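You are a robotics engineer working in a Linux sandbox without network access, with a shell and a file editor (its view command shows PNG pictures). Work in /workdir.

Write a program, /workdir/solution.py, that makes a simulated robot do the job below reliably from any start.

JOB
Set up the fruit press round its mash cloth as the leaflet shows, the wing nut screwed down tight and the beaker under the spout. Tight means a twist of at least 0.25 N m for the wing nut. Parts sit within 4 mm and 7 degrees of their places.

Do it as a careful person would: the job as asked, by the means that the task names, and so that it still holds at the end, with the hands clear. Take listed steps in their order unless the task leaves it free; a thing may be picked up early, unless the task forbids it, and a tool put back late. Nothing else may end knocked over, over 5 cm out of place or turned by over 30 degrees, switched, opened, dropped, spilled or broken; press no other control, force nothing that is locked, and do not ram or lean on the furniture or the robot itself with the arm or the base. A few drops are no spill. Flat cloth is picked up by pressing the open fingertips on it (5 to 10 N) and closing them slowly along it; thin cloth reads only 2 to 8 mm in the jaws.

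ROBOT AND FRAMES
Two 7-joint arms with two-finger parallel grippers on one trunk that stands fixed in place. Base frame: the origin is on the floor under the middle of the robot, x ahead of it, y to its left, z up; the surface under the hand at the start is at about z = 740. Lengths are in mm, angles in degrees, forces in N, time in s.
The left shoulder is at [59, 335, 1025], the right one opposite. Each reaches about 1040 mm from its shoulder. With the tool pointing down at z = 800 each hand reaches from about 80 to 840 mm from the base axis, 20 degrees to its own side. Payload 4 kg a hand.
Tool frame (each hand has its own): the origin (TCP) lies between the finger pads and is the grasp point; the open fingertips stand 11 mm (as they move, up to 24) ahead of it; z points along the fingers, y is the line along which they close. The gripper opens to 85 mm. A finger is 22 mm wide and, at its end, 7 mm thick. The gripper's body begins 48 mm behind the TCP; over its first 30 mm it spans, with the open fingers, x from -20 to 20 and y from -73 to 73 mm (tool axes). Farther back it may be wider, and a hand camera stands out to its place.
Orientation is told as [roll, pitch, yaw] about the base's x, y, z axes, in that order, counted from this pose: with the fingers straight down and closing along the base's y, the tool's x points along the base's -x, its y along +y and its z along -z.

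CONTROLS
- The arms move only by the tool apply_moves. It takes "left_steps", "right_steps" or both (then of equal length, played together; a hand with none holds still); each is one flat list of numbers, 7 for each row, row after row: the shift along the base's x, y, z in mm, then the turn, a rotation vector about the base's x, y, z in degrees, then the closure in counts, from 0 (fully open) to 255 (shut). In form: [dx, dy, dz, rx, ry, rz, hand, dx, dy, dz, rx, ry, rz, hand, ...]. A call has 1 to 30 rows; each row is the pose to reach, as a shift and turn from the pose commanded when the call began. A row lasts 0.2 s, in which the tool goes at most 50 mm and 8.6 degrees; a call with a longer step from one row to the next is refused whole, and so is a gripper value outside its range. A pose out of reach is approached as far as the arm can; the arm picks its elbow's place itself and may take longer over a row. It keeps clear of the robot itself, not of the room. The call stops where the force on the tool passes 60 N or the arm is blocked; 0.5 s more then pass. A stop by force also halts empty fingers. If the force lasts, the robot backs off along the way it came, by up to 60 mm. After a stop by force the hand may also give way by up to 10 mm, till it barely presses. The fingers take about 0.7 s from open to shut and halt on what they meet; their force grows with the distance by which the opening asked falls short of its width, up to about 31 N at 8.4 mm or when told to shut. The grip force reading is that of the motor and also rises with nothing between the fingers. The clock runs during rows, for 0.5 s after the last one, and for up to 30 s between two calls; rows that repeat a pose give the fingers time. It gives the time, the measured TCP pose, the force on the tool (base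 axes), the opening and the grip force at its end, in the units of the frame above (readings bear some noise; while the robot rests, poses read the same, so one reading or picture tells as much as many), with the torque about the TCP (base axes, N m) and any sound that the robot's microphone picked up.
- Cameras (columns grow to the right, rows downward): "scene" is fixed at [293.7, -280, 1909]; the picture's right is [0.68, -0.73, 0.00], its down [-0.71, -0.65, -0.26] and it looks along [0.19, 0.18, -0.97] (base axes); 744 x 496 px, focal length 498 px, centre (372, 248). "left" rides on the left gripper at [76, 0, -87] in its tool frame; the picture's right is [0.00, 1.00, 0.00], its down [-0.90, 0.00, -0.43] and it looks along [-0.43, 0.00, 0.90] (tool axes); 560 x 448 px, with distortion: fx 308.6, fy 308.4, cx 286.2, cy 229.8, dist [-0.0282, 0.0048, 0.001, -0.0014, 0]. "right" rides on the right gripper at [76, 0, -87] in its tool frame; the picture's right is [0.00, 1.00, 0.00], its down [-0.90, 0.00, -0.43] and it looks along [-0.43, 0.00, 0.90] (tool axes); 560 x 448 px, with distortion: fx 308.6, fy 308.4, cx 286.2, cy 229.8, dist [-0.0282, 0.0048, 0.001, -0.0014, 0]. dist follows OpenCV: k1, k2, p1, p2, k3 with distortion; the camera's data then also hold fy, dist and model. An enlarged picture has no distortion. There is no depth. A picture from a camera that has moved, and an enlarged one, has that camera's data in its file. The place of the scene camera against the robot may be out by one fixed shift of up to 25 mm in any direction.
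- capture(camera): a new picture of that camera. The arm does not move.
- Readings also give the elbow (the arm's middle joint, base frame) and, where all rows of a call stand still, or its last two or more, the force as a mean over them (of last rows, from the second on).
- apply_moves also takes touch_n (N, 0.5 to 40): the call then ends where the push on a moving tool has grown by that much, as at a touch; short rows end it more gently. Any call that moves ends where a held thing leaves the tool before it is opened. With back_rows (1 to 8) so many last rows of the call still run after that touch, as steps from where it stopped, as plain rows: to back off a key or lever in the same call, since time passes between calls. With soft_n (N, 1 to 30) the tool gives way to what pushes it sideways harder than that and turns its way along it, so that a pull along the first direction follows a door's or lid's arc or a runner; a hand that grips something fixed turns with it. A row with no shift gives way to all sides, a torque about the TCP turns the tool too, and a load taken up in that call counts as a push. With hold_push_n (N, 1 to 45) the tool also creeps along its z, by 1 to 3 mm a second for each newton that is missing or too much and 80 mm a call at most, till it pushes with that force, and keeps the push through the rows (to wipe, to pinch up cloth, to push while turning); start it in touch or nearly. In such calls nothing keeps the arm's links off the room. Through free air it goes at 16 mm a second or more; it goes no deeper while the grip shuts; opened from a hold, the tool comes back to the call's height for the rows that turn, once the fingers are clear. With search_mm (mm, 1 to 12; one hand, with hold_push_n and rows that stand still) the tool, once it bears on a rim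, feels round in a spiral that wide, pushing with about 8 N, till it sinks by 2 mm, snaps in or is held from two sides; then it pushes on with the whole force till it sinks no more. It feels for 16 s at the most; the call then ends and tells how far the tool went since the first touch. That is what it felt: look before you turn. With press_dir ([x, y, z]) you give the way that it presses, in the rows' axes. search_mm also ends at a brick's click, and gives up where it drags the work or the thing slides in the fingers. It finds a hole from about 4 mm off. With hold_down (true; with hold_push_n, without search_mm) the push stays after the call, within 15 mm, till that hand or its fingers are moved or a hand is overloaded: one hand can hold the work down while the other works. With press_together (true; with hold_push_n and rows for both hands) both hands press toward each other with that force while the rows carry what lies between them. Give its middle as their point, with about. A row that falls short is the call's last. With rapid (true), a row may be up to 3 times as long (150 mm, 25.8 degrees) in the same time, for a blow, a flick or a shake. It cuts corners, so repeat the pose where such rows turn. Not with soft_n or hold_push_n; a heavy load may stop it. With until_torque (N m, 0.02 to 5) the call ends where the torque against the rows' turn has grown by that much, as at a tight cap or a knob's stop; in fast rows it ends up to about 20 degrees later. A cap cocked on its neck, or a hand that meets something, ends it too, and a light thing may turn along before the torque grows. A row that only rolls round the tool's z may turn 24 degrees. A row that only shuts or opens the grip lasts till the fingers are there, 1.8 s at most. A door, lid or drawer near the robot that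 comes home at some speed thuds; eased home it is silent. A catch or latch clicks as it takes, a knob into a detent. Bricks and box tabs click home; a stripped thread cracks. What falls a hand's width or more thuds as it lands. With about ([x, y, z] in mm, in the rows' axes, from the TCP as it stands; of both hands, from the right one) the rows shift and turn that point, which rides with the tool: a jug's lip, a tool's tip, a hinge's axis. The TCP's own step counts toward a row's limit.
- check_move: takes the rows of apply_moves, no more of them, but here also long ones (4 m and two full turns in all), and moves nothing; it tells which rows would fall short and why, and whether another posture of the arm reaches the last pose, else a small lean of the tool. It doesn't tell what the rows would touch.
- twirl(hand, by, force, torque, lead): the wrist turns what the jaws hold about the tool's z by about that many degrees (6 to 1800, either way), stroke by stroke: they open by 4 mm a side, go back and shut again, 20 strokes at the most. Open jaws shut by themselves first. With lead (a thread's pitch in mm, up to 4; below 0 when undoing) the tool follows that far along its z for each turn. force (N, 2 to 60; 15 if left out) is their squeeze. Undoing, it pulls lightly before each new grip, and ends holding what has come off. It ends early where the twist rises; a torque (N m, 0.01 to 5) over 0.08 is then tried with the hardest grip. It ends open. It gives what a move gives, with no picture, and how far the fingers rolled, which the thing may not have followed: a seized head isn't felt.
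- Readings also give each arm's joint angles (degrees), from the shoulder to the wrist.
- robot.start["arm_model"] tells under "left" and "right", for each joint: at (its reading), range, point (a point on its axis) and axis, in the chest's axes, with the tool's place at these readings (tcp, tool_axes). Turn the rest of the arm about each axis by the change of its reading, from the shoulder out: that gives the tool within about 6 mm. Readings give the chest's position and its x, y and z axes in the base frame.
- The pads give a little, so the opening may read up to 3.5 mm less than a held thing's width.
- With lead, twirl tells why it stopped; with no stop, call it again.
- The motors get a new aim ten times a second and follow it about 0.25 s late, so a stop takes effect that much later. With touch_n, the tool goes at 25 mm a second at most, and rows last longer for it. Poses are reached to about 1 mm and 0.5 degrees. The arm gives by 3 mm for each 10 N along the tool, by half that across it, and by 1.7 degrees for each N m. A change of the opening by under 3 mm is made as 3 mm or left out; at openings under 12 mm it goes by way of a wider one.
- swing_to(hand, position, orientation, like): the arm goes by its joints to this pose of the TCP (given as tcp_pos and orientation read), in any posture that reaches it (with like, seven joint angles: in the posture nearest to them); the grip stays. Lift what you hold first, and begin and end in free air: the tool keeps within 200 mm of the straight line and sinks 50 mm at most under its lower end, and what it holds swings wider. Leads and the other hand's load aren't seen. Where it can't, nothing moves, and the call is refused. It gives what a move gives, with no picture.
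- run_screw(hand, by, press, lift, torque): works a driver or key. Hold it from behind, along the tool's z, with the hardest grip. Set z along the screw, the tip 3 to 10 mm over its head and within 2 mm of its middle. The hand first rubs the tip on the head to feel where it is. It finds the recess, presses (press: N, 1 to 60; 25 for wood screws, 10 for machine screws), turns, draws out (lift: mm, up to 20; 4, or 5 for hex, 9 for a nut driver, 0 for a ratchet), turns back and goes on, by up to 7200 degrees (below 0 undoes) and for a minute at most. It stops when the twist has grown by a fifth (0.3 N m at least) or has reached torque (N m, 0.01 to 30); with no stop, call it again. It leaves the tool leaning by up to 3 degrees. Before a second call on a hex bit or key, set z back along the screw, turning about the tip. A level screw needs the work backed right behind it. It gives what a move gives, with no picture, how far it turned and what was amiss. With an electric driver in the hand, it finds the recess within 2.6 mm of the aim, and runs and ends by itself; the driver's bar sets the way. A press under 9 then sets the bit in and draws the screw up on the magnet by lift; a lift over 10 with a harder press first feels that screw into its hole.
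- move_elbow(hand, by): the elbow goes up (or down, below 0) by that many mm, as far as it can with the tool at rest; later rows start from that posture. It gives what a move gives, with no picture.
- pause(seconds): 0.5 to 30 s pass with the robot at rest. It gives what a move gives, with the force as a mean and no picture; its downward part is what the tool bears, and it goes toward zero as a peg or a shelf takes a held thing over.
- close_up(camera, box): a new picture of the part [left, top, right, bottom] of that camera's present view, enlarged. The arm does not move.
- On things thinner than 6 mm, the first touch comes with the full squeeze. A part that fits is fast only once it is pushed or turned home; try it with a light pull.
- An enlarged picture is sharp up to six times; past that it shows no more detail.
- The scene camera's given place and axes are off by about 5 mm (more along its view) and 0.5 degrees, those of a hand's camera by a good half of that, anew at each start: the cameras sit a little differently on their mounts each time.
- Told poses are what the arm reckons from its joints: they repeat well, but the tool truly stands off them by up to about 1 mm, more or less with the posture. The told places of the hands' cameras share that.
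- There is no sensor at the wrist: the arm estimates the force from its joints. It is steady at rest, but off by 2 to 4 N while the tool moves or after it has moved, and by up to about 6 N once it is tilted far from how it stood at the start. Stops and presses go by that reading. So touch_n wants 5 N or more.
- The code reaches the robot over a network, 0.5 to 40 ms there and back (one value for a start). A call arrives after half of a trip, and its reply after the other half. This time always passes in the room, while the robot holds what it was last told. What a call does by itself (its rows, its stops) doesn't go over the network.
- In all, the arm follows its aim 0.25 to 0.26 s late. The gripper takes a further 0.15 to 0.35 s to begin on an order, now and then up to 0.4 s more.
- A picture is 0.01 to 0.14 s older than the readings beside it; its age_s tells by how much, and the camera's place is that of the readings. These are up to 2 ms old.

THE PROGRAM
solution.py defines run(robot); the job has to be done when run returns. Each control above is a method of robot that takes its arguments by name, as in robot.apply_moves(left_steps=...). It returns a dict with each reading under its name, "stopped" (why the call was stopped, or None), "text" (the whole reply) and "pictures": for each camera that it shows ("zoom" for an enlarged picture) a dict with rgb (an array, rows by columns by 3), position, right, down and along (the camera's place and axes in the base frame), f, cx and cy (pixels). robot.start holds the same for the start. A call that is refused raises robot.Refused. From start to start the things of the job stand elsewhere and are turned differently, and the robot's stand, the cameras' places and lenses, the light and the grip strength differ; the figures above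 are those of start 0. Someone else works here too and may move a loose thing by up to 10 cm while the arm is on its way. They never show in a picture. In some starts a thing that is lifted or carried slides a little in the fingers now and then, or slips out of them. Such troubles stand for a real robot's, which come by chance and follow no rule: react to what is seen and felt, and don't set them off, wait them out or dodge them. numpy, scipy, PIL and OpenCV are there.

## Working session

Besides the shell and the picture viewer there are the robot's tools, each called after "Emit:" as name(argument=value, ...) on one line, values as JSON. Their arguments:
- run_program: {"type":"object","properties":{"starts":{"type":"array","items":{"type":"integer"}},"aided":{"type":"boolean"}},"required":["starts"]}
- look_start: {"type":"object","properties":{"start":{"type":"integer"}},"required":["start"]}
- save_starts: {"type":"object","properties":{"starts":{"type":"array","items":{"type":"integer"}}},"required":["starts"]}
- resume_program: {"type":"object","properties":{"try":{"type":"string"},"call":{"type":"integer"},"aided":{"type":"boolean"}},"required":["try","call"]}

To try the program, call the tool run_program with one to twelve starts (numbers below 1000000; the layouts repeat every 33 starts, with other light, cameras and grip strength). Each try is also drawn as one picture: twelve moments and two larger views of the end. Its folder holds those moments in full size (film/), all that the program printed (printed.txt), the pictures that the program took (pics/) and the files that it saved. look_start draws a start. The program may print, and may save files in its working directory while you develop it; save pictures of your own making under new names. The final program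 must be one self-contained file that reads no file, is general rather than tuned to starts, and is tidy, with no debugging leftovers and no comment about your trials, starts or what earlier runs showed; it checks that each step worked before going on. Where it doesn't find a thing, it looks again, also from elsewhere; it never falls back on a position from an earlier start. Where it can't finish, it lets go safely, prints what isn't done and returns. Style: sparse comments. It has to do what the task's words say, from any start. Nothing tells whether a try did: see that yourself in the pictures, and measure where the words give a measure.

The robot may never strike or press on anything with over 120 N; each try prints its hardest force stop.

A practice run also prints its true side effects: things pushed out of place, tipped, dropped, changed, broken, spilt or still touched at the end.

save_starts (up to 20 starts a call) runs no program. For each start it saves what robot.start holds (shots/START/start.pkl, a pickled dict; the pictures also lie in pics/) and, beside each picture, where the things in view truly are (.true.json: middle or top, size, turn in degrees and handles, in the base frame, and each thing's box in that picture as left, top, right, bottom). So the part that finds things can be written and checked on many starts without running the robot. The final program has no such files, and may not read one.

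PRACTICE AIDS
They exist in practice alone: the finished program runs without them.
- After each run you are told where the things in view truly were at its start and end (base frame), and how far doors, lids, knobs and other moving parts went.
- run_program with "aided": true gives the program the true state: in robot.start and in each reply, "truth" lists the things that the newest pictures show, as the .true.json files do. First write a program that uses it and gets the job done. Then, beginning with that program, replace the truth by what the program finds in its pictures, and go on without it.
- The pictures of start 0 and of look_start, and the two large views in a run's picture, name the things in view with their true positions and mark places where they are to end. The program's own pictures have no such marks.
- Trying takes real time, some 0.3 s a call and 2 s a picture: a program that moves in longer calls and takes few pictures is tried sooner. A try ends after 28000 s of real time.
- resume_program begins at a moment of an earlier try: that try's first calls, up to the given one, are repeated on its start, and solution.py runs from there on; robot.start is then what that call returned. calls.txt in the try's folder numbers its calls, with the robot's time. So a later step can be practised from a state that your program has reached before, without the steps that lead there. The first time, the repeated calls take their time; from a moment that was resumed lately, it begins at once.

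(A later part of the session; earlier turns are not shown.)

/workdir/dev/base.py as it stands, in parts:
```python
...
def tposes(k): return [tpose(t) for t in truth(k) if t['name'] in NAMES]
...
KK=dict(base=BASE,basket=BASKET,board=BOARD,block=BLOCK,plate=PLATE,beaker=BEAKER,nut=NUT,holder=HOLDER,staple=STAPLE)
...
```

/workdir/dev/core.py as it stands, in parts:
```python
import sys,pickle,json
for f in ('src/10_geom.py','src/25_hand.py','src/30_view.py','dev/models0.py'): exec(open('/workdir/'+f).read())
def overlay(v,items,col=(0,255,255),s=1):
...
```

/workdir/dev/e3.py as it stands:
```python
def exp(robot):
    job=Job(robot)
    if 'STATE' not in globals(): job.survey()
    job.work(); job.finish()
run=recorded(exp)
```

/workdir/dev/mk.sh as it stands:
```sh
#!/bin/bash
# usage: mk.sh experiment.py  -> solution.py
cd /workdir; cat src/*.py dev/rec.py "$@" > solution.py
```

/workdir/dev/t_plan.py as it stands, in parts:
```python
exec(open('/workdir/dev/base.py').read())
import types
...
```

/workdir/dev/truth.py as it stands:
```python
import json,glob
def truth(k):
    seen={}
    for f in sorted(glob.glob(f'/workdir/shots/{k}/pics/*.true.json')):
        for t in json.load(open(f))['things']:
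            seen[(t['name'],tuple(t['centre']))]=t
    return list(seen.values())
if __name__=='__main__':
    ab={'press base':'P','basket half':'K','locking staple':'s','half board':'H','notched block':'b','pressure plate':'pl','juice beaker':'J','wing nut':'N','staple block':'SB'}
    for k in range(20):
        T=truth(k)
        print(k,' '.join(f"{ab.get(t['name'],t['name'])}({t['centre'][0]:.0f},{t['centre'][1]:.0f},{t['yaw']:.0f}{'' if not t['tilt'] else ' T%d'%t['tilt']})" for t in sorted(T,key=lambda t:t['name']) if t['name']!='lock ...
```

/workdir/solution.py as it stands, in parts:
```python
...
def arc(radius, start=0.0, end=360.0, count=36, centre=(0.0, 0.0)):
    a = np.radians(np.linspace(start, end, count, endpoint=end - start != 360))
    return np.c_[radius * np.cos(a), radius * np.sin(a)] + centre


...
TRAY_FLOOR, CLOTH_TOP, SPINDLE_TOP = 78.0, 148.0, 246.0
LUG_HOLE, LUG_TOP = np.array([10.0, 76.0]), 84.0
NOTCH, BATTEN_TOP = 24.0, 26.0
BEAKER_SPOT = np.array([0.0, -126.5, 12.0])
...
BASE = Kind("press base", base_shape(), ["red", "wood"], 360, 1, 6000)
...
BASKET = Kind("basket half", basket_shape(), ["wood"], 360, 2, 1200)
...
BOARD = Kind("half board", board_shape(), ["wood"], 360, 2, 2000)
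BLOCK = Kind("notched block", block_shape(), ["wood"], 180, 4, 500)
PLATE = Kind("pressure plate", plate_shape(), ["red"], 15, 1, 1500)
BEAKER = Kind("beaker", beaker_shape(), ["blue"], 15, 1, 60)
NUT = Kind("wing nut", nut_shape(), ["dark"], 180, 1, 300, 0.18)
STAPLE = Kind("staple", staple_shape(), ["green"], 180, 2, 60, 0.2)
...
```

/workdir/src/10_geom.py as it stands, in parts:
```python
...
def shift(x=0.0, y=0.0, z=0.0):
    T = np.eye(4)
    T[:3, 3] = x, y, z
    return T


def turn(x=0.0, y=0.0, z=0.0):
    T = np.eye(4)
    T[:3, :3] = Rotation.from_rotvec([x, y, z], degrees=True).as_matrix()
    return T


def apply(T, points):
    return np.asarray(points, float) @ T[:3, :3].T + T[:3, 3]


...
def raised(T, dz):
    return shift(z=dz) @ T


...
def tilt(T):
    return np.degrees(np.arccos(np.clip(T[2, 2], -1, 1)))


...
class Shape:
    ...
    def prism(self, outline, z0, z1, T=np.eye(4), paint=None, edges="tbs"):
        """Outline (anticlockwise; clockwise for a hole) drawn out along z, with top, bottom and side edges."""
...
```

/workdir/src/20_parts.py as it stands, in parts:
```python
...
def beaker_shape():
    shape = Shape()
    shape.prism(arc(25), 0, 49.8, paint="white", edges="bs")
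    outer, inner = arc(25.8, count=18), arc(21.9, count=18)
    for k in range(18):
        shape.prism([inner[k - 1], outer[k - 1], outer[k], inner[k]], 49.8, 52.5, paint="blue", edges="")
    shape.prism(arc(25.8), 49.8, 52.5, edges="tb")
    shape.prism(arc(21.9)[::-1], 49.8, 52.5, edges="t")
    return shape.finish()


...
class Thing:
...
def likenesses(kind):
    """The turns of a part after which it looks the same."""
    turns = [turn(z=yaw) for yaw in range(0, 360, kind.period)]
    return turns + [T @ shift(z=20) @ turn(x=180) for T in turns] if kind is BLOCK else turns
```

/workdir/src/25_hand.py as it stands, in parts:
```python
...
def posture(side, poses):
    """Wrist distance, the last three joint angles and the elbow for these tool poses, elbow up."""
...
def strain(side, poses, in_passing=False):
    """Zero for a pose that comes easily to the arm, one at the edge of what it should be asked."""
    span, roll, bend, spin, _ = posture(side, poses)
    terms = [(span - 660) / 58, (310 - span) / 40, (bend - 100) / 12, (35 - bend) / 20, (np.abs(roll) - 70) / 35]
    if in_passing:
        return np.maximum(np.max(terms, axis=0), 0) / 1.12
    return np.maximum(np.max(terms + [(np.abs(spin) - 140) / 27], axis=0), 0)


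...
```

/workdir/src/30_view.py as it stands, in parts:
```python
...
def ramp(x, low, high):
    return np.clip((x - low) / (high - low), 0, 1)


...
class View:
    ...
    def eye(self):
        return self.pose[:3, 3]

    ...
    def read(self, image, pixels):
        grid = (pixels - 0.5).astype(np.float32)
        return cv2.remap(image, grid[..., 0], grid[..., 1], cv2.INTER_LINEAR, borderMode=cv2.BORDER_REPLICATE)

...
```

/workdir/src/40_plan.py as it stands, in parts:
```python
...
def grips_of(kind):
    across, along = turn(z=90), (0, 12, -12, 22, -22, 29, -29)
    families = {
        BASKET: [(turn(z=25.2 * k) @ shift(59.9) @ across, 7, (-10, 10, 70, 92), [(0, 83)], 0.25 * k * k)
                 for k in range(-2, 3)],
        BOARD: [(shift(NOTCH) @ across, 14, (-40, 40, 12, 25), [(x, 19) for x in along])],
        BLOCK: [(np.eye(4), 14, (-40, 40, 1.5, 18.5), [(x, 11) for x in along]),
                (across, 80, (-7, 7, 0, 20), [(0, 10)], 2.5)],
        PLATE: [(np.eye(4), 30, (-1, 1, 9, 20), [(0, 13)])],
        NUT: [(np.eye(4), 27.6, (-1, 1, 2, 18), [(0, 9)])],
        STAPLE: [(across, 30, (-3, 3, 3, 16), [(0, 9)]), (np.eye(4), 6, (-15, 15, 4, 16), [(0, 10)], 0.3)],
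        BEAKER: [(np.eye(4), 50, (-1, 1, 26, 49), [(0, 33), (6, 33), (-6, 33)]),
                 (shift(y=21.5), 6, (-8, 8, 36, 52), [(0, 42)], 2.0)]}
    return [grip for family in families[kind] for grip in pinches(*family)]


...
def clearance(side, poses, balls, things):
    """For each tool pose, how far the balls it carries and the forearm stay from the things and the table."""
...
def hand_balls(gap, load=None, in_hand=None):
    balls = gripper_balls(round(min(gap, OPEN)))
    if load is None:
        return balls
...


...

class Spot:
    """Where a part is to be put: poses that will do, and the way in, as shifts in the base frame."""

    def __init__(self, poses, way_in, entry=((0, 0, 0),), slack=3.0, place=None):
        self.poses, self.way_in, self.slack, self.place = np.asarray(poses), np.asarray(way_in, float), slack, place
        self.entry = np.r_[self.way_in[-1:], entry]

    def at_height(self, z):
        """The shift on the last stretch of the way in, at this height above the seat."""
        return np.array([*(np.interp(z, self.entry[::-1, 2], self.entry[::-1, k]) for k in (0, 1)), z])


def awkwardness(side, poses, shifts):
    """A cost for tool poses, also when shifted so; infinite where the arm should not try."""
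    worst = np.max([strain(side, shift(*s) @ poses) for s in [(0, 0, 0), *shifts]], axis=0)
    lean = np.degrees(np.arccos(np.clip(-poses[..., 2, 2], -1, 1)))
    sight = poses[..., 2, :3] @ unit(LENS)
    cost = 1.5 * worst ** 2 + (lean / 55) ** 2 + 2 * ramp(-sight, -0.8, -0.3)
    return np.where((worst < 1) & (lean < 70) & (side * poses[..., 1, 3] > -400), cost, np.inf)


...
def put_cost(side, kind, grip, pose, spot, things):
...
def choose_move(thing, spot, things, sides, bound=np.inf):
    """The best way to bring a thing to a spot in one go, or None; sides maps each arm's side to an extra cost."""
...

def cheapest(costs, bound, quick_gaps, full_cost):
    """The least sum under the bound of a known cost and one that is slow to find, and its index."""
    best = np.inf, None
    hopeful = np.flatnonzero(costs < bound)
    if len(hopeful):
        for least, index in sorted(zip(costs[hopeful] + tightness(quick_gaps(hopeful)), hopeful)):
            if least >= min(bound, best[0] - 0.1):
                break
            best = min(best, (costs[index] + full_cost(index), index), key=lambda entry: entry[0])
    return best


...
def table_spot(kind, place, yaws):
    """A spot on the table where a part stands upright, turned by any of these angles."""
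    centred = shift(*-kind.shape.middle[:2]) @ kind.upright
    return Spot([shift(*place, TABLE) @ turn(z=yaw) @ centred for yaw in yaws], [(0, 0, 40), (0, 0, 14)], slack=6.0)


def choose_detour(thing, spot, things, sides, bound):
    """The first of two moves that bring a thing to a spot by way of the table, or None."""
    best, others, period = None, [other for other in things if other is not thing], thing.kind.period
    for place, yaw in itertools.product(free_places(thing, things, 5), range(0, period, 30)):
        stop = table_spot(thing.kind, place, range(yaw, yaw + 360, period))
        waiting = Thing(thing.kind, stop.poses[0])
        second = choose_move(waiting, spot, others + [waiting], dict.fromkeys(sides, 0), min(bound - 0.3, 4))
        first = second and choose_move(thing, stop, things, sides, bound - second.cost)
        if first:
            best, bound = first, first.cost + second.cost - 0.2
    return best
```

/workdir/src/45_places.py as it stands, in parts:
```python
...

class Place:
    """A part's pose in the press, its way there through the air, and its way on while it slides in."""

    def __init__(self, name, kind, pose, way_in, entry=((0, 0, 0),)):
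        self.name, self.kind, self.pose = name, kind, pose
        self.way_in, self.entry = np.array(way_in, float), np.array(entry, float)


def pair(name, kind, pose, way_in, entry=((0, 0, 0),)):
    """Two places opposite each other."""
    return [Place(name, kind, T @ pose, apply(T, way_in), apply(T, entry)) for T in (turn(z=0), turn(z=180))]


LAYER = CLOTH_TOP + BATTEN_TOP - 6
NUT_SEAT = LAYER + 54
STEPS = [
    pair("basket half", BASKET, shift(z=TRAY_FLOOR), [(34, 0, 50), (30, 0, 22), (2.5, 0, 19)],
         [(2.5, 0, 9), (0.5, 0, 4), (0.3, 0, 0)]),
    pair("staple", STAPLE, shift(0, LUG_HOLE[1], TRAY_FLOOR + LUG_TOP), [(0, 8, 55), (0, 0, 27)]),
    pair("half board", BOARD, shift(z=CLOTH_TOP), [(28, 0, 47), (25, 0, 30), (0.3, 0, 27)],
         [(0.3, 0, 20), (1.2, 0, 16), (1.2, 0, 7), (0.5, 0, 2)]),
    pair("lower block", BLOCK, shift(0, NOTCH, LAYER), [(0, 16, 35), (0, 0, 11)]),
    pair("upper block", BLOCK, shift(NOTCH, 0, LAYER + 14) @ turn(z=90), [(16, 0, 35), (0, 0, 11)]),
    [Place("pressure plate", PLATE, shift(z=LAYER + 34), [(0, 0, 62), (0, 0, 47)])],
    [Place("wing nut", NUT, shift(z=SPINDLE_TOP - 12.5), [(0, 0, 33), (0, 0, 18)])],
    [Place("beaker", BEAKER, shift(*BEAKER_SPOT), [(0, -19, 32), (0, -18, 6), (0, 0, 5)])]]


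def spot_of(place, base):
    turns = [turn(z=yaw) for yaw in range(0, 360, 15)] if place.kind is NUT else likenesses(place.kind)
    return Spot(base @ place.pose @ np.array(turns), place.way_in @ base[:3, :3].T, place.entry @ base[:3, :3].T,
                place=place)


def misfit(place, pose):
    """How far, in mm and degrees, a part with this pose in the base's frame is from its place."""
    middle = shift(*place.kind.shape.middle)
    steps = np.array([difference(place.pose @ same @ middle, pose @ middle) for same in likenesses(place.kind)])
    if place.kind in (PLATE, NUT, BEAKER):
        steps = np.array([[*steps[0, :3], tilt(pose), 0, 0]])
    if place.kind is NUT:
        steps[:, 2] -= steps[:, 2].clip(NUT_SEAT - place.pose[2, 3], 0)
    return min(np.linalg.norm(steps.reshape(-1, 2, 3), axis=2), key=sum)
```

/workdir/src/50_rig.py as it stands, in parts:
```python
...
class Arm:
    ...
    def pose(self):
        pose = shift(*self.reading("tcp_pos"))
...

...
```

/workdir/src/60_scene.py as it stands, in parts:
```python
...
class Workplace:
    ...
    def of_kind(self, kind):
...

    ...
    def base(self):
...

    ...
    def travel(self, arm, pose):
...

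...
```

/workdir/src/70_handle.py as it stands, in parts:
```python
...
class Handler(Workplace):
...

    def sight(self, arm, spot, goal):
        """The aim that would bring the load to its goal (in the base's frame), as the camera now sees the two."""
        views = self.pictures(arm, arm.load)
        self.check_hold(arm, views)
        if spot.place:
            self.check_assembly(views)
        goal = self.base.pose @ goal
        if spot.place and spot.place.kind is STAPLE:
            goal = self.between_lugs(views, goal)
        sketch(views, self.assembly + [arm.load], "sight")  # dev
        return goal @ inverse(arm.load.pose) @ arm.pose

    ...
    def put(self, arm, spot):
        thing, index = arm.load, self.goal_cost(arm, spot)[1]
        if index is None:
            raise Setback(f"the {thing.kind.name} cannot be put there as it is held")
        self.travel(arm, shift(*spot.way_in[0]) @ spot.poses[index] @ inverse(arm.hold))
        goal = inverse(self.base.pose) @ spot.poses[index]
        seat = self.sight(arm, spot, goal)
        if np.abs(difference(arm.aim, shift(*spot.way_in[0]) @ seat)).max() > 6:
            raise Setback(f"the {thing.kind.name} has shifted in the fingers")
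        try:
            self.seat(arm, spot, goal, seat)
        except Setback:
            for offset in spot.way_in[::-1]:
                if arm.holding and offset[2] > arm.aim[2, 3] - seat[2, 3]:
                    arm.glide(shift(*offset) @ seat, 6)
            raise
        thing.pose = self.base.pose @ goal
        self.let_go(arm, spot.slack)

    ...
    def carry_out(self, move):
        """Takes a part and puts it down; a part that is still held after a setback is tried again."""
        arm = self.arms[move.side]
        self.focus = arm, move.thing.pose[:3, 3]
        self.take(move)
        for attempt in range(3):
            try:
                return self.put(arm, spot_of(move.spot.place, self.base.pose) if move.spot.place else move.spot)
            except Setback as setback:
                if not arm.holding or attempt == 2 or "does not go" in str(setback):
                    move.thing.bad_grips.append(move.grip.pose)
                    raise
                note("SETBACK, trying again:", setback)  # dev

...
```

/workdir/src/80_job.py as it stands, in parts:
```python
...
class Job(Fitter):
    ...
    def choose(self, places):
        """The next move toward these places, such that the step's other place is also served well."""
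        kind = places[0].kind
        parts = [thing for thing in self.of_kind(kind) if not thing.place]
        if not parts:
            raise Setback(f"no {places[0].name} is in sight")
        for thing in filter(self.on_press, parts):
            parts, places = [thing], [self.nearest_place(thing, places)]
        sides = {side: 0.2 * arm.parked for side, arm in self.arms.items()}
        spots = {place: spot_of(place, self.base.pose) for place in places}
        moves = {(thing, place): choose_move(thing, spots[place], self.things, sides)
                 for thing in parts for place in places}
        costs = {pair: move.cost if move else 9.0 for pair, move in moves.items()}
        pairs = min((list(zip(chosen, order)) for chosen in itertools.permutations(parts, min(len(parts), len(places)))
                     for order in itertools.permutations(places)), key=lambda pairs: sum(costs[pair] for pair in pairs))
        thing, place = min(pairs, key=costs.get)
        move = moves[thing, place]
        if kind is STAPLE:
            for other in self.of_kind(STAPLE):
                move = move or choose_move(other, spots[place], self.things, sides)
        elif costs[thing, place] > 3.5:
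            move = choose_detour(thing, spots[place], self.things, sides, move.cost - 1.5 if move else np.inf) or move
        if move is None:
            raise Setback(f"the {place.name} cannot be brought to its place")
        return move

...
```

```bash
cd /workdir && cat > dev/ed.py <<'EOF'
def sub(p,a,b,n=1):
    p='/workdir/src/'+p if not p.startswith('/') else p
    s=open(p).read(); assert s.count(a)>=1,(p,a); open(p,'w').write(s.replace(a,b) if n==0 else s.replace(a,b,n))
def between(p,a,b,new):
    p='/workdir/src/'+p; s=open(p).read(); i=s.index(a); j=s.index(b,i) if b else len(s); open(p,'w').write(s[:i]+new+s[j:])
EOF
python - <<'EOF'
exec(open('/workdir/dev/ed.py').read())
sub('25_hand.py','''    terms = [(span - 660) / 58, (310 - span) / 40, (bend - 100) / 12, (35 - bend) / 20, (np.abs(roll) - 70) / 35]
    if in_passing:
        return np.maximum(np.max(terms, axis=0), 0) / 1.12
''','''    terms = [np.interp(span, (660, 718, 726, 729, 800), (0, 0.9, 1, 1.12, 3)), (310 - span) / 40,
             (bend - 100) / 12, (35 - bend) / 20, (np.abs(roll) - 70) / 35]
    if in_passing:
        return np.maximum(np.max(terms, axis=0), 0) / 1.12
''')
sub('40_plan.py','''    cost = 1.5 * worst ** 2 + (lean / 55) ** 2''','''    cost = 1.8 * worst ** 2 + 1.5 * ramp(worst, 0.9, 1) + (lean / 55) ** 2''')
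sub('40_plan.py','''        NUT: [(np.eye(4), 27.6, (-1, 1, 2, 18), [(0, 9)])],''','''        NUT: [(turn(z=yaw), 27.2, (-1, 1, 2, 18), [(0, 9)], abs(yaw) / 35) for yaw in (0, 25, -25)],''')
EOF
(python dev/t_plan.py 1 9 > /tmp/p1.txt 2>&1 &  python dev/t_plan.py 11 17 > /tmp/p2.txt 2>&1; wait); cat /tmp/p1.txt /tmp/p2.txt
cat > /tmp/t2.py <<'EOF'
exec(open('/workdir/dev/base.py').read())
for k,si,pi in ((1,2,1),(1,2,0),(11,7,0)):
    things=[Thing(KK[n],T) for n,T in tposes(k)]; base=[t for t in things if t.kind is BASE][0]
    place=STEPS[si][pi]
    th=[base]+[Thing(p.kind,base.pose@p.pose) for st in STEPS[:si] for p in st]
    spot=spot_of(place,base.pose); res=[]
    for side in (1,-1):
        for g in grips_of(place.kind):
            T=spot.poses@g.pose
            w=np.max([posture(side,shift(*s)@T)[0] for s in [(0,0,0),*spot.way_in]],0); w0=posture(side,T)[0]
            st=np.max([strain(side,shift(*s)@T) for s in [(0,0,0),*spot.way_in]],0)
            for j in np.flatnonzero((w<745)&(T[:,2,2]<-0.34)):
                if clearance(side,[T[j]],hand_balls(g.width+6),th)[0]>0.2:
                    c=put_cost(side,place.kind,g,spot.poses[j],spot,th)
                    if c<9: res.append((round(st[j],2),round(w[j]),round(w0[j]),side,g.width,round(180-tilt(T[j])),round(float(c),1),round(g.cost,1),np.array(posture(side,T[j])[1:4]).round()))
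    print(k,pi,len(res))
    for r in sorted(res,key=lambda r:r[:2])[:6]: print('  ',*r)
EOF
python /tmp/t2.py
```

```text
1 bas:L0.8/24 bas:L3.0/40 sta:R1.9/16w6 sta:R3.9/32w6 hal:R2.6/32 hal:R4.7/40 low:R1.1/16 low:L1.4/20 upp:R3.0/40 upp:R3.5/24 pre:R1.5/24 win:R1.0/24 bea:L0.7/24 span 24 1.7 15s
9 bas:L0.5/24 bas:L0.9/24 sta:R0.7/16 sta:L4.7/24 hal:L1.8/8 hal:R1.9/16 low:L1.4/24 low:R3.5/40 upp:L0.9/12 upp:R1.6/16 pre:R1.4/24 win:R0.9/24 bea:R0.7/24 span 18 1.1 14s
11 bas:L0.5/24 bas:R4.1/48 sta:R0.4/8 sta:R0.8/8 hal:L1.5/8 hal:L2.0/8 low:R0.8/4 low:R0.8/4 upp:R0.8/4 upp:R0.8/12 pre:R0.4/8 win:R0.3/8 beake:NONE span 2 0.0 31s
17 bas:L0.7/24 bas:L1.0/24 sta:R0.4/8 sta:R3.1/24 hal:L1.5/8 hal:L3.0/8 low:R0.9/12 low:R2.0/32 upp:R1.5/28 upp:L1.7/24 pre:R1.1/16 win:R1.5/24 bea:L0.7/24 span 12 0.5 10s
1 1 12
   0.45 689 655 -1 14 56 0.8 0.3 [-62.  66. -75.]
   0.45 689 655 -1 14 56 0.8 0.3 [-62.  66. 105.]
   0.66 703 667 -1 14 48 0.5 0.5 [-52.  66. -85.]
   0.66 703 667 -1 14 48 0.5 0.5 [-52.  66.  95.]
   0.92 719 683 -1 14 40 0.4 0.8 [-41.  68. -95.]
   0.92 719 683 -1 14 40 0.4 0.8 [-41.  68.  85.]
1 0 44
   0.0 612 609 -1 14 56 0.8 0.3 [-66.  62. 113.]
   0.0 612 609 -1 14 56 0.8 0.3 [-66.  62. -67.]
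   0.0 627 622 -1 14 48 0.5 0.5 [-55.  60. 102.]
   0.0 627 622 -1 14 48 0.5 0.5 [-55.  60. -78.]
   0.0 644 638 -1 14 40 0.4 0.8 [-44.  61.  91.]
   0.0 644 638 -1 14 40 0.4 0.8 [-44.  61. -89.]
11 0 12
   1.48 743 721 -1 6 0 0.7 2.0 [ 0. 84. 19.]
   1.48 743 721 -1 6 0 0.7 2.0 [   0.   84. -161.]
   1.49 743 721 -1 6 0 0.7 2.0 [ 0. 85. 19.]
   1.49 743 721 -1 6 0 0.7 2.0 [   0.   85. -161.]
   1.5 743 722 1 6 0 0.7 2.0 [  -0.   85. -147.]
   1.5 743 722 1 6 0 0.7 2.0 [-0. 85. 33.]
```

```bash
cd /workdir && python - <<'EOF'
exec(open('/workdir/dev/ed.py').read())
between('40_plan.py','class Spot:','    def at_height','''class Spot:
    """Where a part is to be put: poses that will do, and the way in, as shifts in the base frame."""

    def __init__(self, poses, way_in, entry=((0, 0, 0),), place=None, press=None):
        self.poses, self.way_in = np.asarray(poses), np.asarray(way_in, float)
        self.entry = np.r_[self.way_in[-1:], entry]
        self.place, self.press = place, press
        self.slack = 3.0 if place else 6.0

''')
sub('40_plan.py',", [(0, 0, 40), (0, 0, 14)], slack=6.0)",", [(0, 0, 40), (0, 0, 14)])")
sub('40_plan.py','''def cheapest(''','''def choose_way(thing, spots, things, sides, bound=np.inf):
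    """The best move to any of these spots; the first is preferred."""
    best = None
    for rank, spot in enumerate(spots):
        best = choose_move(thing, spot, things, sides, min(bound, best.cost - 0.6 if best else np.inf)) or best
    return best


def cheapest(''')
sub('40_plan.py','for rank, spot in enumerate(spots):','for spot in spots:')
sub('40_plan.py','def choose_detour(thing, spot, things, sides, bound):','def choose_detour(thing, spots, things, sides, bound):')
sub('40_plan.py','second = choose_move(waiting, spot, others','second = choose_way(waiting, spots, others')
between('45_places.py','class Place:','def misfit','''class Place:
    """A part's pose in the press, its possible ways there through the air, and its way on while it slides in."""

    def __init__(self, name, kind, pose, ways_in, entry=((0, 0, 0),)):
        self.name, self.kind, self.pose = name, kind, pose
        self.ways_in, self.entry = np.array(ways_in, float), np.array(entry, float)

    def spots(self, press):
        turns = [turn(z=yaw) for yaw in range(0, 360, 15)] if self.kind is NUT else likenesses(self.kind)
        poses, axes = press @ self.pose @ np.array(turns), press[:3, :3].T
        return [Spot(poses, way_in @ axes, self.entry @ axes, self, press) for way_in in self.ways_in]


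def pair(name, kind, pose, ways_in, entry=((0, 0, 0),)):
    """Two places opposite each other."""
    return [Place(name, kind, T @ pose, apply(T, ways_in), apply(T, entry)) for T in (turn(z=0), turn(z=180))]


LAYER = CLOTH_TOP + BATTEN_TOP - 6
NUT_SEAT = LAYER + 54
STEPS = [
    pair("basket half", BASKET, shift(z=TRAY_FLOOR), [[(out + 4, 0, 50), (out, 0, 22), (2.5, 0, 19)] for out in (30, 12)],
         [(2.5, 0, 9), (0.5, 0, 4), (0.3, 0, 0)]),
    pair("staple", STAPLE, shift(0, LUG_HOLE[1], TRAY_FLOOR + LUG_TOP), [[(0, out, 55), (0, 0, 27)] for out in (8, 0)]),
    pair("half board", BOARD, shift(z=CLOTH_TOP), [[(out + 3, 0, 47), (out, 0, 30), (0.3, 0, 27)] for out in (25, 12)],
         [(0.3, 0, 20), (1.2, 0, 16), (1.2, 0, 7), (0.5, 0, 2)]),
    pair("lower block", BLOCK, shift(0, NOTCH, LAYER), [[(0, out, 35), (0, 0, 11)] for out in (16, 4)]),
    pair("upper block", BLOCK, shift(NOTCH, 0, LAYER + 14) @ turn(z=90), [[(out, 0, 35), (0, 0, 11)] for out in (16, 4)]),
    [Place("pressure plate", PLATE, shift(z=LAYER + 34), [[(0, 0, 62), (0, 0, 47)]])],
    [Place("wing nut", NUT, shift(z=SPINDLE_TOP - 12.5), [[(0, 0, 33), (0, 0, 18)]])],
    [Place("beaker", BEAKER, shift(*BEAKER_SPOT),
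           [[(x, y, 32), (x, y, 6), (0, 0, 5)] for x, y in ((0, -19), (36, -4), (-36, -4))])]]


''')
sub('70_handle.py','''    def sight(self, arm, spot, goal):
        """The aim that would bring the load to its goal (in the base's frame), as the camera now sees the two."""
''','''    def follow(self, spot, goal):
        """One of the spot's poses, moved as the press has moved since."""
        return self.base.pose @ inverse(spot.press) @ goal if spot.place else goal

    def sight(self, arm, spot, goal):
        """The aim that would bring the load to its goal, as the hand's camera now sees the two."""
''')
sub('70_handle.py',"        goal = self.base.pose @ goal\n","        goal = self.follow(spot, goal)\n")
sub('70_handle.py','''        self.travel(arm, shift(*spot.way_in[0]) @ spot.poses[index] @ inverse(arm.hold))
        goal = inverse(self.base.pose) @ spot.poses[index]
''','''        goal = spot.poses[index]
        self.travel(arm, shift(*spot.way_in[0]) @ self.follow(spot, goal) @ inverse(arm.hold))
''')
sub('70_handle.py',"thing.pose = self.base.pose @ goal","thing.pose = self.follow(spot, goal)")
sub('70_handle.py',"spot_of(move.spot.place, self.base.pose) if move.spot.place else move.spot","move.spot")
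sub('80_job.py',"spot_of(place, self.base.pose)","place.spots(self.base.pose)")
sub('80_job.py',"choose_move(thing, spots[place]","choose_way(thing, spots[place]")
between('80_job.py',"        if kind is STAPLE:","        if move is None:",'''        bound = move.cost - 1.5 if move else np.inf
        if kind is STAPLE:
            for placed in filter(self.on_press, self.of_kind(STAPLE)):
                move = choose_way(placed, spots[place], self.things, sides, bound) or move
        elif bound > 2:
            move = choose_detour(thing, spots[place], self.things, sides, bound) or move
''')
sub('40_plan.py',"(shift(y=21.5), 6, (-8, 8, 36, 52), [(0, 42)], 2.0)","(shift(y=22.4), 7, (-8, 8, 36, 52), [(0, 42)], 2.0)")
EOF
(python dev/t_plan.py 1 9 3 16 > /tmp/p1.txt 2>&1 &  python dev/t_plan.py 11 17 2 14 > /tmp/p2.txt 2>&1; wait); cat /tmp/p1.txt /tmp/p2.txt
```

```text
1 bas:L0.8/24 bas:L3.0/40 sta:R1.9/16w6 sta:R3.9/32w6 hal:R2.6/32 hal:R3.9/40 low:R1.1/16 low:L1.4/20 upp:R3.0/40 upp:R3.5/24 pre:R1.5/24 win:R1.0/24 bea:L0.7/24 span 24 1.7 20s
9 bas:L0.5/24 bas:L0.9/24 sta:R0.7/16 sta:L2.7/24 sta:R0.8/8 hal:L1.8/8 hal:R1.9/16 low:L1.4/24 low:R3.5/40 upp:L0.9/12 upp:R1.6/16 pre:R1.4/24 win:R0.9/24 bea:R0.7/24 span 18 1.1 19s
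3 bas:L0.5/24 bas:L0.5/24 sta:R0.4/8 sta:L1.9/24 hal:R1.5/8 hal:L2.9/8 low:L0.9/12 low:L2.0/32 upp:R0.8/12 upp:L1.0/16 pre:R1.1/16 win:R1.9/16 bea:R0.8/32 span 16 0.7 10s
16 bas:L0.7/24 bas:L1.3/32 sta:R0.5/8 sta:R2.0/16 hal:R2.1/8 VIA:L0.7/0 hal:R1.5/8 low:R0.8/4 low:L1.8/32 upp:R0.9/8 upp:R1.0/4 pre:R0.4/8 win:R0.3/8 bea:R0.7/24 span 8 0.2 27s
11 bas:L0.5/24 bas:R4.1/48 sta:R0.4/8 sta:R0.8/8 hal:L1.5/8 hal:L2.0/8 low:R0.8/4 low:R0.8/4 upp:R0.8/4 upp:R0.8/12 pre:R0.4/8 win:R0.3/8 beake:NONE span 2 0.0 63s
17 bas:L0.7/24 bas:L1.0/24 sta:R0.4/8 sta:L1.6/24 sta:R0.4/8 hal:L1.5/8 hal:L3.0/8 low:R0.9/12 low:R2.0/32 upp:R1.5/28 upp:L1.7/24 pre:R1.1/16 win:R1.5/24 bea:L0.7/24 span 12 0.5 12s
2 bas:L0.5/24 bas:R0.7/24 sta:R0.4/8 sta:R0.5/8 hal:R1.5/8 hal:L1.6/8 low:L0.8/4 low:L0.8/4 upp:R0.8/4 upp:L1.3/24 pre:R0.4/8 win:R0.2/8 bea:R1.7/24 span 0 0.0 15s
14 bas:L0.7/24 bas:L0.7/24 sta:R0.4/8 sta:L1.1/16 hal:L1.5/8 hal:L1.6/8 low:L0.8/4 low:L1.0/16 upp:R0.9/12 upp:L1.4/16 pre:L0.7/8 win:L2.2/32 bea:R0.7/24 span 6 0.1 15s
```

```bash
cd /workdir && cat > /tmp/t2.py <<'EOF'
exec(open('/workdir/dev/base.py').read())
k,si,pi=11,7,0
things=[Thing(KK[n],T) for n,T in tposes(k)]; base=[t for t in things if t.kind is BASE][0]
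place=STEPS[si][pi]
th=[base]+[Thing(p.kind,base.pose@p.pose) for st in STEPS[:si] for p in st]
for spot in place.spots(base.pose):
    res=[]
    for side in (1,-1):
        for g in grips_of(place.kind):
            T=spot.poses@g.pose
            w=np.max([posture(side,shift(*s)@T)[0] for s in [(0,0,0),*spot.way_in]],0); w0=posture(side,T)[0]
            st=np.max([strain(side,shift(*s)@T) for s in [(0,0,0),*spot.way_in]],0)
            for j in np.flatnonzero((w<735)&(T[:,2,2]<-0.34)):
                c0=clearance(side,[T[j]],hand_balls(g.width+6),th)[0]
                if c0>-2:
                    c=put_cost(side,place.kind,g,spot.poses[j],spot,th)
                    res.append((round(c0,1),round(st[j],2),round(w[j]),round(w0[j]),side,g.width,round(180-tilt(T[j])),round(float(c),1),round(g.cost,1),(inverse(base.pose)@T[j])[:3,[0,2,3]].T.ravel().round(1)))
    print(spot.way_in[0],len(res))
    for r in sorted(res,key=lambda r:-r[0])[:7]: print('  ',*r)
bk=[t for t in things if t.kind is BEAKER][0]
for g in grips_of(BEAKER):
    if g.width<10 and g.pose[2,2]<-0.98: print(g.pose[:3,3].round(1),round(180-tilt(g.pose)),clearance(-1,[raised(bk.pose@g.pose,d) for d in (0,12,25)],hand_balls(g.width+9),[bk]),clearance(-1,[bk.pose@g.pose],hand_balls(g.width+18),[bk]),clearance(-1,[bk.pose@g.pose],hand_balls(g.width+6),[bk]))
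EOF
python /tmp/t2.py
```

```text
[19.    0.33 32.  ] 1524
   18.0 1.28 735 716 1 7 56 inf 2.7 [   0.5   -0.1   -0.8   -0.8    0.2   -0.6   14.7 -153.1   70.3]
   18.0 1.28 735 716 1 7 56 inf 2.7 [  -0.5    0.1    0.8   -0.8    0.2   -0.6   14.7 -153.1   70.3]
   18.0 1.27 735 716 1 7 56 inf 2.3 [   0.5   -0.1   -0.8   -0.8    0.2   -0.6   12.3 -152.5   68.6]
   18.0 1.27 735 716 1 7 56 inf 2.3 [  -0.5    0.1    0.8   -0.8    0.2   -0.6   12.3 -152.5   68.6]
   18.0 1.26 734 716 1 7 56 inf 2.1 [   0.5   -0.1   -0.8   -0.8    0.2   -0.6    9.9 -151.8   66.9]
   18.0 1.26 734 716 1 7 56 inf 2.1 [  -0.5    0.1    0.8   -0.8    0.2   -0.6    9.9 -151.8   66.9]
   17.5 1.25 734 716 1 7 56 inf 2.0 [   0.5   -0.1   -0.8   -0.8    0.2   -0.6    7.5 -151.2   65.3]
[ 3.37 36.06 32.  ] 1814
   18.6 0.98 724 723 1 7 64 inf 2.1 [  -0.4    0.1    0.9   -0.9    0.2   -0.4   11.2 -152.2   64.6]
   18.5 0.99 725 724 1 7 64 inf 2.8 [  -0.4    0.1    0.9   -0.9    0.2   -0.4   16.4 -153.6   67.2]
   18.5 0.99 725 723 1 7 64 inf 2.3 [  -0.4    0.1    0.9   -0.9    0.2   -0.4   13.8 -152.9   65.9]
   18.5 0.97 724 723 1 7 64 inf 2.0 [  -0.4    0.1    0.9   -0.9    0.2   -0.4    8.6 -151.5   63.3]
   18.0 0.89 717 716 1 7 56 inf 2.7 [   0.5   -0.1   -0.8   -0.8    0.2   -0.6   14.7 -153.1   70.3]
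   18.0 0.89 717 716 1 7 56 inf 2.7 [  -0.5    0.1    0.8   -0.8    0.2   -0.6   14.7 -153.1   70.3]
   18.0 0.88 717 716 1 7 56 inf 2.3 [   0.5   -0.1   -0.8   -0.8    0.2   -0.6   12.3 -152.5   68.6]
[  4.63 -35.92  32.  ] 1813
   18.6 1.15 730 723 1 7 64 inf 2.1 [  -0.4    0.1    0.9   -0.9    0.2   -0.4   11.2 -152.2   64.6]
   18.5 1.16 731 724 1 7 64 inf 2.8 [  -0.4    0.1    0.9   -0.9    0.2   -0.4   16.4 -153.6   67.2]
   18.5 1.16 730 723 1 7 64 inf 2.3 [  -0.4    0.1    0.9   -0.9    0.2   -0.4   13.8 -152.9   65.9]
   18.5 1.14 730 723 1 7 64 inf 2.0 [  -0.4    0.1    0.9   -0.9    0.2   -0.4    8.6 -151.5   63.3]
   18.0 0.98 725 716 1 7 56 inf 2.7 [   0.5   -0.1   -0.8   -0.8    0.2   -0.6   14.7 -153.1   70.3]
   18.0 0.98 725 716 1 7 56 inf 2.7 [  -0.5    0.1    0.8   -0.8    0.2   -0.6   14.7 -153.1   70.3]
   18.0 0.98 724 716 1 7 56 inf 2.3 [   0.5   -0.1   -0.8   -0.8    0.2   -0.6   12.3 -152.5   68.6]
[-3.6 22.4 67.3] 8 [-8.33  3.16 13.98] [-7.96] [-8.37]
[-3.6 22.4 67.3] 8 [-8.33  3.16 13.98] [-7.96] [-8.37]
[-3.1 22.4 64.3] 8 [-11.15   0.7   11.02] [-10.93] [-10.9]
[-3.1 22.4 64.3] 8 [-11.15   0.7   11.02] [-10.93] [-10.9]
[-2.7 22.4 61.4] 8 [-12.74  -2.27   8.1 ] [-13.77] [-12.78]
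[-2.7 22.4 61.4] 8 [-12.74  -2.27   8.1 ] [-13.77] [-12.78]
[-2.3 22.4 58.4] 8 [-15.71  -5.24   5.32] [-15.35] [-15.48]
[-2.3 22.4 58.4] 8 [-15.71  -5.24   5.32] [-15.35] [-15.48]
[-0.  22.4 67.6] 0 [-6.79  3.51 15.52] [-6.42] [-6.83]
[-0.  22.4 67.6] 0 [-6.79  3.51 15.52] [-6.42] [-6.83]
[-0.  22.4 64.6] 0 [-9.79  2.17 12.52] [-9.42] [-9.83]
[-0.  22.4 64.6] 0 [-9.79  2.17 12.52] [-9.42] [-9.83]
[-0.  22.4 61.6] 0 [-12.79  -0.79   9.52] [-12.42] [-12.83]
[-0.  22.4 61.6] 0 [-12.79  -0.79   9.52] [-12.42] [-12.83]
[-0.  22.4 58.6] 0 [-15.79  -3.79   6.52] [-15.42] [-15.52]
[-0.  22.4 58.6] 0 [-15.79  -3.79   6.52] [-15.42] [-15.52]
[ 3.6 22.4 67.3] 8 [-8.33  3.11 13.98] [-7.96] [-8.37]
[ 3.6 22.4 67.3] 8 [-8.33  3.11 13.98] [-7.96] [-8.37]
[ 3.1 22.4 64.3] 8 [-11.16   0.7   11.02] [-10.93] [-10.79]
[ 3.1 22.4 64.3] 8 [-11.16   0.7   11.02] [-10.93] [-10.79]
[ 2.7 22.4 61.4] 8 [-12.74  -2.27   8.07] [-13.8] [-12.78]
[ 2.7 22.4 61.4] 8 [-12.74  -2.27   8.07] [-13.8] [-12.78]
[ 2.3 22.4 58.4] 8 [-15.71  -5.24   5.29] [-15.35] [-15.47]
[ 2.3 22.4 58.4] 8 [-15.71  -5.24   5.29] [-15.35] [-15.47]
```

```bash
cd /workdir && python - <<'EOF'
exec(open('/workdir/dev/ed.py').read())
sub('20_parts.py','''    shape.prism(arc(25), 0, 49.8, paint="white", edges="bs")
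    outer, inner = arc(25.8, count=18), arc(21.9, count=18)
    for k in range(18):
        shape.prism([inner[k - 1], outer[k - 1], outer[k], inner[k]], 49.8, 52.5, paint="blue", edges="")
''','''    shape.prism(arc(25), 0, 49.8, edges="bs")
    shape.prism(arc(25), 0, 3, paint="white", edges="")
    ring = arc(1, count=18)
    for a, b in zip(ring, np.roll(ring, -1, 0)):
        shape.prism([22 * a, 25 * a, 25 * b, 22 * b], 3, 49.8, paint="white", edges="")
        shape.prism([21.9 * a, 25.8 * a, 25.8 * b, 21.9 * b], 49.8, 52.5, paint="blue", edges="")
''')
EOF
python dev/t_plan.py 11; dev/mk.sh dev/e3.py; python -c "import solution"
```

```text
11 bas:L0.5/24 bas:R4.1/48 sta:R0.4/8 sta:R0.8/8 hal:L1.5/8 hal:L2.0/8 low:R0.8/4 low:R0.8/4 upp:R0.8/4 upp:R0.8/12 pre:R0.4/8 win:R0.3/8 bea:R3.4/24 span 2 0.0 19s
```

Emit:
run_program(starts=[0,1,11,16])

```text
start 0: the program ran to its end; ended at 1227 s after 562 calls; force stops 0; side effects: none; picture: runs/020_start0/film.png
truly, at the start (base frame, mm): press base middle [626.0, -43.0, 863.0], turned -88.0 degrees; basket half middle [565.0, 147.0, 786.0], turned -82.0 degrees; locking staple middle [561.0, -223.0, 767.0], turned -107.0 degrees; basket half middle [635.0, 293.0, 786.0], turned 71.0 degrees; locking staple middle [542.0, -285.0, 767.0], turned -107.0 degrees; half board middle [402.0, 99.0, 753.0], turned -171.0 degrees; half board middle [433.0, 345.0, 753.0], turned -169.0 degrees; notched block middle [399.0, -41.0, 750.0], turned 79.0 degrees; notched block middle [452.0, -412.0, 750.0], turned -135.0 degrees; notched block middle [450.0, -255.0, 750.0], turned 156.0 degrees; notched block middle [519.0, -443.0, 750.0], turned 91.0 degrees; pressure plate middle [422.0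, -517.0, 750.0], turned -137.0 degrees; juice beaker middle [690.0, -372.0, 766.0], turned 23.0 degrees; wing nut middle [566.0, -403.0, 755.0], turned -77.0 degrees; staple block middle [551.0, -254.0, 755.0], turned -107.0 degrees
truly, at the end (base frame, mm): press base middle [627.0, -47.0, 863.0], turned -93.0 degrees; basket half middle [653.0, -81.0, 864.0], turned -93.0 degrees; locking staple middle [730.0, -52.0, 899.0], turned -92.0 degrees; basket half middle [655.0, -16.0, 864.0], turned 87.0 degrees; locking staple middle [579.0, -45.0, 899.0], turned -91.0 degrees; half board middle [653.0, -76.0, 901.0], turned -93.0 degrees; half board middle [656.0, -20.0, 901.0], turned 86.0 degrees; notched block middle [631.0, -47.0, 918.0], turned -93.0 degrees; notched block middle [654.0, -72.0, 932.0], turned -2.0 degrees; notched block middle [656.0, -25.0, 931.0], turned 177.0 degrees; notched block middle [679.0, -50.0, 918.0], turned 87.0 degrees; pressure plate middle [655.0, -48.0, 951.0], turned 136.0 degrees; juice beaker middle [528.0, -40.0, 780.0], turned -101.0 degrees; wing nut middle [655.0, -48.0, 977.0], turned -78.0 degrees
Setback: the staple does not go into its place
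Setback: the arm was stopped: stopped in row 9 (right hand): the held thing left the tool; the commanded pose is now the measured one
Setback: the fingers landed on the wing nut
Setback: the fingers landed on the wing nut
Setback: the wing nut has not come down tight
Setback: the hand was caught at the wing nut
Setback: the hand was caught at the wing nut
The fruit press is set up.
calls 562 real time 1165 cpu 78

start 1: the program ran to its end; ended at 518 s after 390 calls; force stops 0; side effects: press half0 is still touched; picture: runs/020_start1/film.png
truly, at the start (base frame, mm): press base middle [754.0, -4.0, 863.0], turned 168.0 degrees; basket half middle [670.0, 256.0, 786.0], turned 82.0 degrees; locking staple middle [730.0, -227.0, 767.0], turned -92.0 degrees; basket half middle [652.0, 428.0, 786.0], turned -21.0 degrees; locking staple middle [728.0, -291.0, 767.0], turned -92.0 degrees; half board middle [524.0, 150.0, 753.0], turned -88.0 degrees; half board middle [518.0, 367.0, 753.0], turned 174.0 degrees; notched block middle [525.0, 10.0, 750.0], turned -15.0 degrees; notched block middle [790.0, -280.0, 750.0], turned 109.0 degrees; notched block middle [475.0, -203.0, 750.0], turned -76.0 degrees; notched block middle [585.0, -391.0, 750.0], turned -67.0 degrees; pressure plate middle [664.0, -494.0, 750.0], turned 96.0 degrees; juice beaker middle [566.0, -283.0, 766.0], turned 135.0 degrees; wing nut middle [553.0, -146.0, 755.0], turned 127.0 degrees; staple block middle [729.0, -259.0, 755.0], turned -92.0 degrees
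truly, at the end (base frame, mm): press base middle [754.0, -4.0, 863.0], turned 168.0 degrees; basket half middle [464.0, -486.0, 812.0], turned 6.0 degrees; locking staple middle [730.0, -227.0, 767.0], turned -92.0 degrees; basket half middle [716.0, -25.0, 864.0], turned 168.0 degrees; locking staple middle [728.0, -291.0, 767.0], turned -92.0 degrees; half board middle [524.0, 150.0, 753.0], turned -88.0 degrees; half board middle [518.0, 367.0, 753.0], turned 174.0 degrees; notched block middle [525.0, 10.0, 750.0], turned -15.0 degrees; notched block middle [790.0, -280.0, 750.0], turned 109.0 degrees; notched block middle [475.0, -203.0, 750.0], turned -76.0 degrees; notched block middle [585.0, -391.0, 750.0], turned -67.0 degrees; pressure plate middle [664.0, -494.0, 750.0], turned 96.0 degrees; juice beaker middle [566.0, -283.0, 766.0], turned 135.0 degrees; wing nut middle [553.0, -146.0, 755.0], turned 127.0 degrees; staple block middle [729.0, -259.0, 755.0], turned -92.0 degrees
Setback: the basket half cannot be put there as it is held
Setback: the basket half cannot be put there as it is held
Setback: the basket half cannot be put there as it is held
Setback: the basket half does not go into its place
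Setback: the basket half does not go into its place
Setback: the basket half does not go into its place
Setback: the basket half does not go into its place
Setback: the basket half does not go into its place
Setback: the basket half does not go into its place
Setback: the basket half does not go into its place
Setback: the basket half does not go into its place
Setback: the basket half does not go into its place
Setback: the basket half does not go into its place
Setback: the basket half does not go into its place
Setback: the basket half does not go into its place
Not done: basket half, staple, staple, half board, half board, lower block, lower block, upper block, upper block, pressure plate, wing nut, beaker, tightening the wing nut
calls 390 real time 473 cpu 58

start 11: the program ran to its end; ended at 595 s after 347 calls; force stops 0; side effects: press half0 is still touched; picture: runs/020_start11/film.png
truly, at the start (base frame, mm): press base middle [585.0, 2.0, 863.0], turned 91.0 degrees; basket half middle [921.0, 108.0, 786.0], turned -34.0 degrees; locking staple middle [658.0, -188.0, 767.0], turned -93.0 degrees; basket half middle [791.0, 345.0, 786.0], turned 117.0 degrees; locking staple middle [654.0, -252.0, 767.0], turned -93.0 degrees; half board middle [596.0, 224.0, 753.0], turned -91.0 degrees; half board middle [620.0, 357.0, 753.0], turned -58.0 degrees; notched block middle [642.0, -398.0, 750.0], turned 84.0 degrees; notched block middle [755.0, -281.0, 750.0], turned 178.0 degrees; notched block middle [771.0, -387.0, 750.0], turned -53.0 degrees; notched block middle [703.0, -485.0, 750.0], turned 123.0 degrees; pressure plate middle [543.0, -368.0, 750.0], turned -150.0 degrees; juice beaker middle [804.0, -193.0,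 766.0], turned 45.0 degrees; wing nut middle [565.0, -250.0, 755.0], turned 144.0 degrees; staple block middle [656.0, -220.0, 755.0], turned -93.0 degrees
truly, at the end (base frame, mm): press base middle [585.0, 2.0, 863.0], turned 91.0 degrees; basket half middle [427.0, -274.0, 818.0], turned -79.0 degrees; locking staple middle [658.0, -188.0, 767.0], turned -93.0 degrees; basket half middle [557.0, 34.0, 864.0], turned 90.0 degrees; locking staple middle [654.0, -252.0, 767.0], turned -93.0 degrees; half board middle [620.0, 357.0, 753.0], turned -58.0 degrees; notched block middle [642.0, -398.0, 750.0], turned 84.0 degrees; notched block middle [755.0, -281.0, 750.0], turned 178.0 degrees; notched block middle [771.0, -387.0, 750.0], turned -53.0 degrees; notched block middle [703.0, -485.0, 750.0], turned 123.0 degrees; pressure plate middle [543.0, -368.0, 750.0], turned -150.0 degrees; juice beaker middle [804.0, -193.0, 766.0], turned 45.0 degrees; wing nut middle [565.0, -250.0, 755.0], turned 144.0 degrees; staple block middle [656.0, -220.0, 755.0], turned -93.0 degrees
Setback: the fingers did not get hold of the basket half
Setback: the basket half is not where it was
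Setback: the basket half is not where it was
Setback: the fingers did not get hold of the basket half
Setback: the fingers did not get hold of the basket half
Setback: the fingers did not get hold of the basket half
Setback: the basket half is not where it was
Setback: the basket half does not go into its place
Setback: the basket half does not go into its place
Setback: the basket half does not go into its place
Setback: the basket half does not go into its place
Setback: the basket half does not go into its place
Setback: the basket half does not go into its place
Setback: the basket half does not go into its place
Setback: the basket half does not go into its place
Not done: basket half, staple, staple, half board, half board, lower block, lower block, upper block, upper block, pressure plate, wing nut, beaker, tightening the wing nut
calls 347 real time 490 cpu 86

start 16: the program ran to its end; ended at 4300 s after 1411 calls; force stops 0; side effects: none; picture: runs/020_start16/film.png
truly, at the start (base frame, mm): press base middle [627.0, -107.0, 863.0], turned -82.0 degrees; basket half middle [735.0, 136.0, 786.0], turned 163.0 degrees; locking staple middle [583.0, -342.0, 767.0], turned -90.0 degrees; basket half middle [699.0, 338.0, 786.0], turned -105.0 degrees; locking staple middle [582.0, -406.0, 767.0], turned -90.0 degrees; half board middle [434.0, 183.0, 753.0], turned -177.0 degrees; half board middle [513.0, 317.0, 753.0], turned -93.0 degrees; notched block middle [410.0, -427.0, 750.0], turned 46.0 degrees; notched block middle [422.0, -128.0, 750.0], turned -120.0 degrees; notched block middle [499.0, -435.0, 750.0], turned -85.0 degrees; notched block middle [398.0, -313.0, 750.0], turned 42.0 degrees; pressure plate middle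 [682.0, -579.0, 750.0], turned -52.0 degrees; juice beaker middle [722.0, -424.0, 766.0], turned -11.0 degrees; wing nut middle [566.0, -538.0, 755.0], turned 37.0 degrees; staple block middle [583.0, -374.0, 755.0], turned -90.0 degrees
truly, at the end (base frame, mm): press base middle [627.0, -108.0, 863.0], turned -82.0 degrees; basket half middle [650.0, -71.0, 864.0], turned 98.0 degrees; locking staple middle [580.0, -115.0, 899.0], turned -81.0 degrees; basket half middle [659.0, -136.0, 864.0], turned -81.0 degrees; locking staple middle [729.0, -92.0, 899.0], turned -82.0 degrees; half board middle [651.0, -77.0, 901.0], turned 97.0 degrees; half board middle [658.0, -132.0, 901.0], turned -82.0 degrees; notched block middle [651.0, -80.0, 932.0], turned -172.0 degrees; notched block middle [679.0, -101.0, 918.0], turned -83.0 degrees; notched block middle [631.0, -108.0, 918.0], turned -83.0 degrees; notched block middle [658.0, -128.0, 932.0], turned -172.0 degrees; pressure plate middle [654.0, -104.0, 952.0], turned -67.0 degrees; juice beaker middle [722.0, -424.0, 766.0], turned -11.0 degrees; wing nut middle [654.0, -104.0, 988.0], turned 40.0 degrees; staple block middle [583.0, -374.0, 755.0], turned -90.0 degrees
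Setback: the wing nut has not come down tight
Setback: the fingers landed on the wing nut
Setback: the wing nut has not come down tight
Setback: the wing nut has not come down tight
Setback: the wing nut has not come down tight
Setback: the wing nut has not come down tight
Setback: the fingers landed on the wing nut
Setback: the wing nut has not come down tight
Setback: the wing nut has not come down tight
Setback: the wing nut has not come down tight
Setback: the wing nut has not come down tight
Setback: the wing nut has not come down tight
Setback: the wing nut has not come down tight
Setback: the fingers landed on the wing nut
Not done: beaker, tightening the wing nut
calls 1411 real time 5087 cpu 119
```

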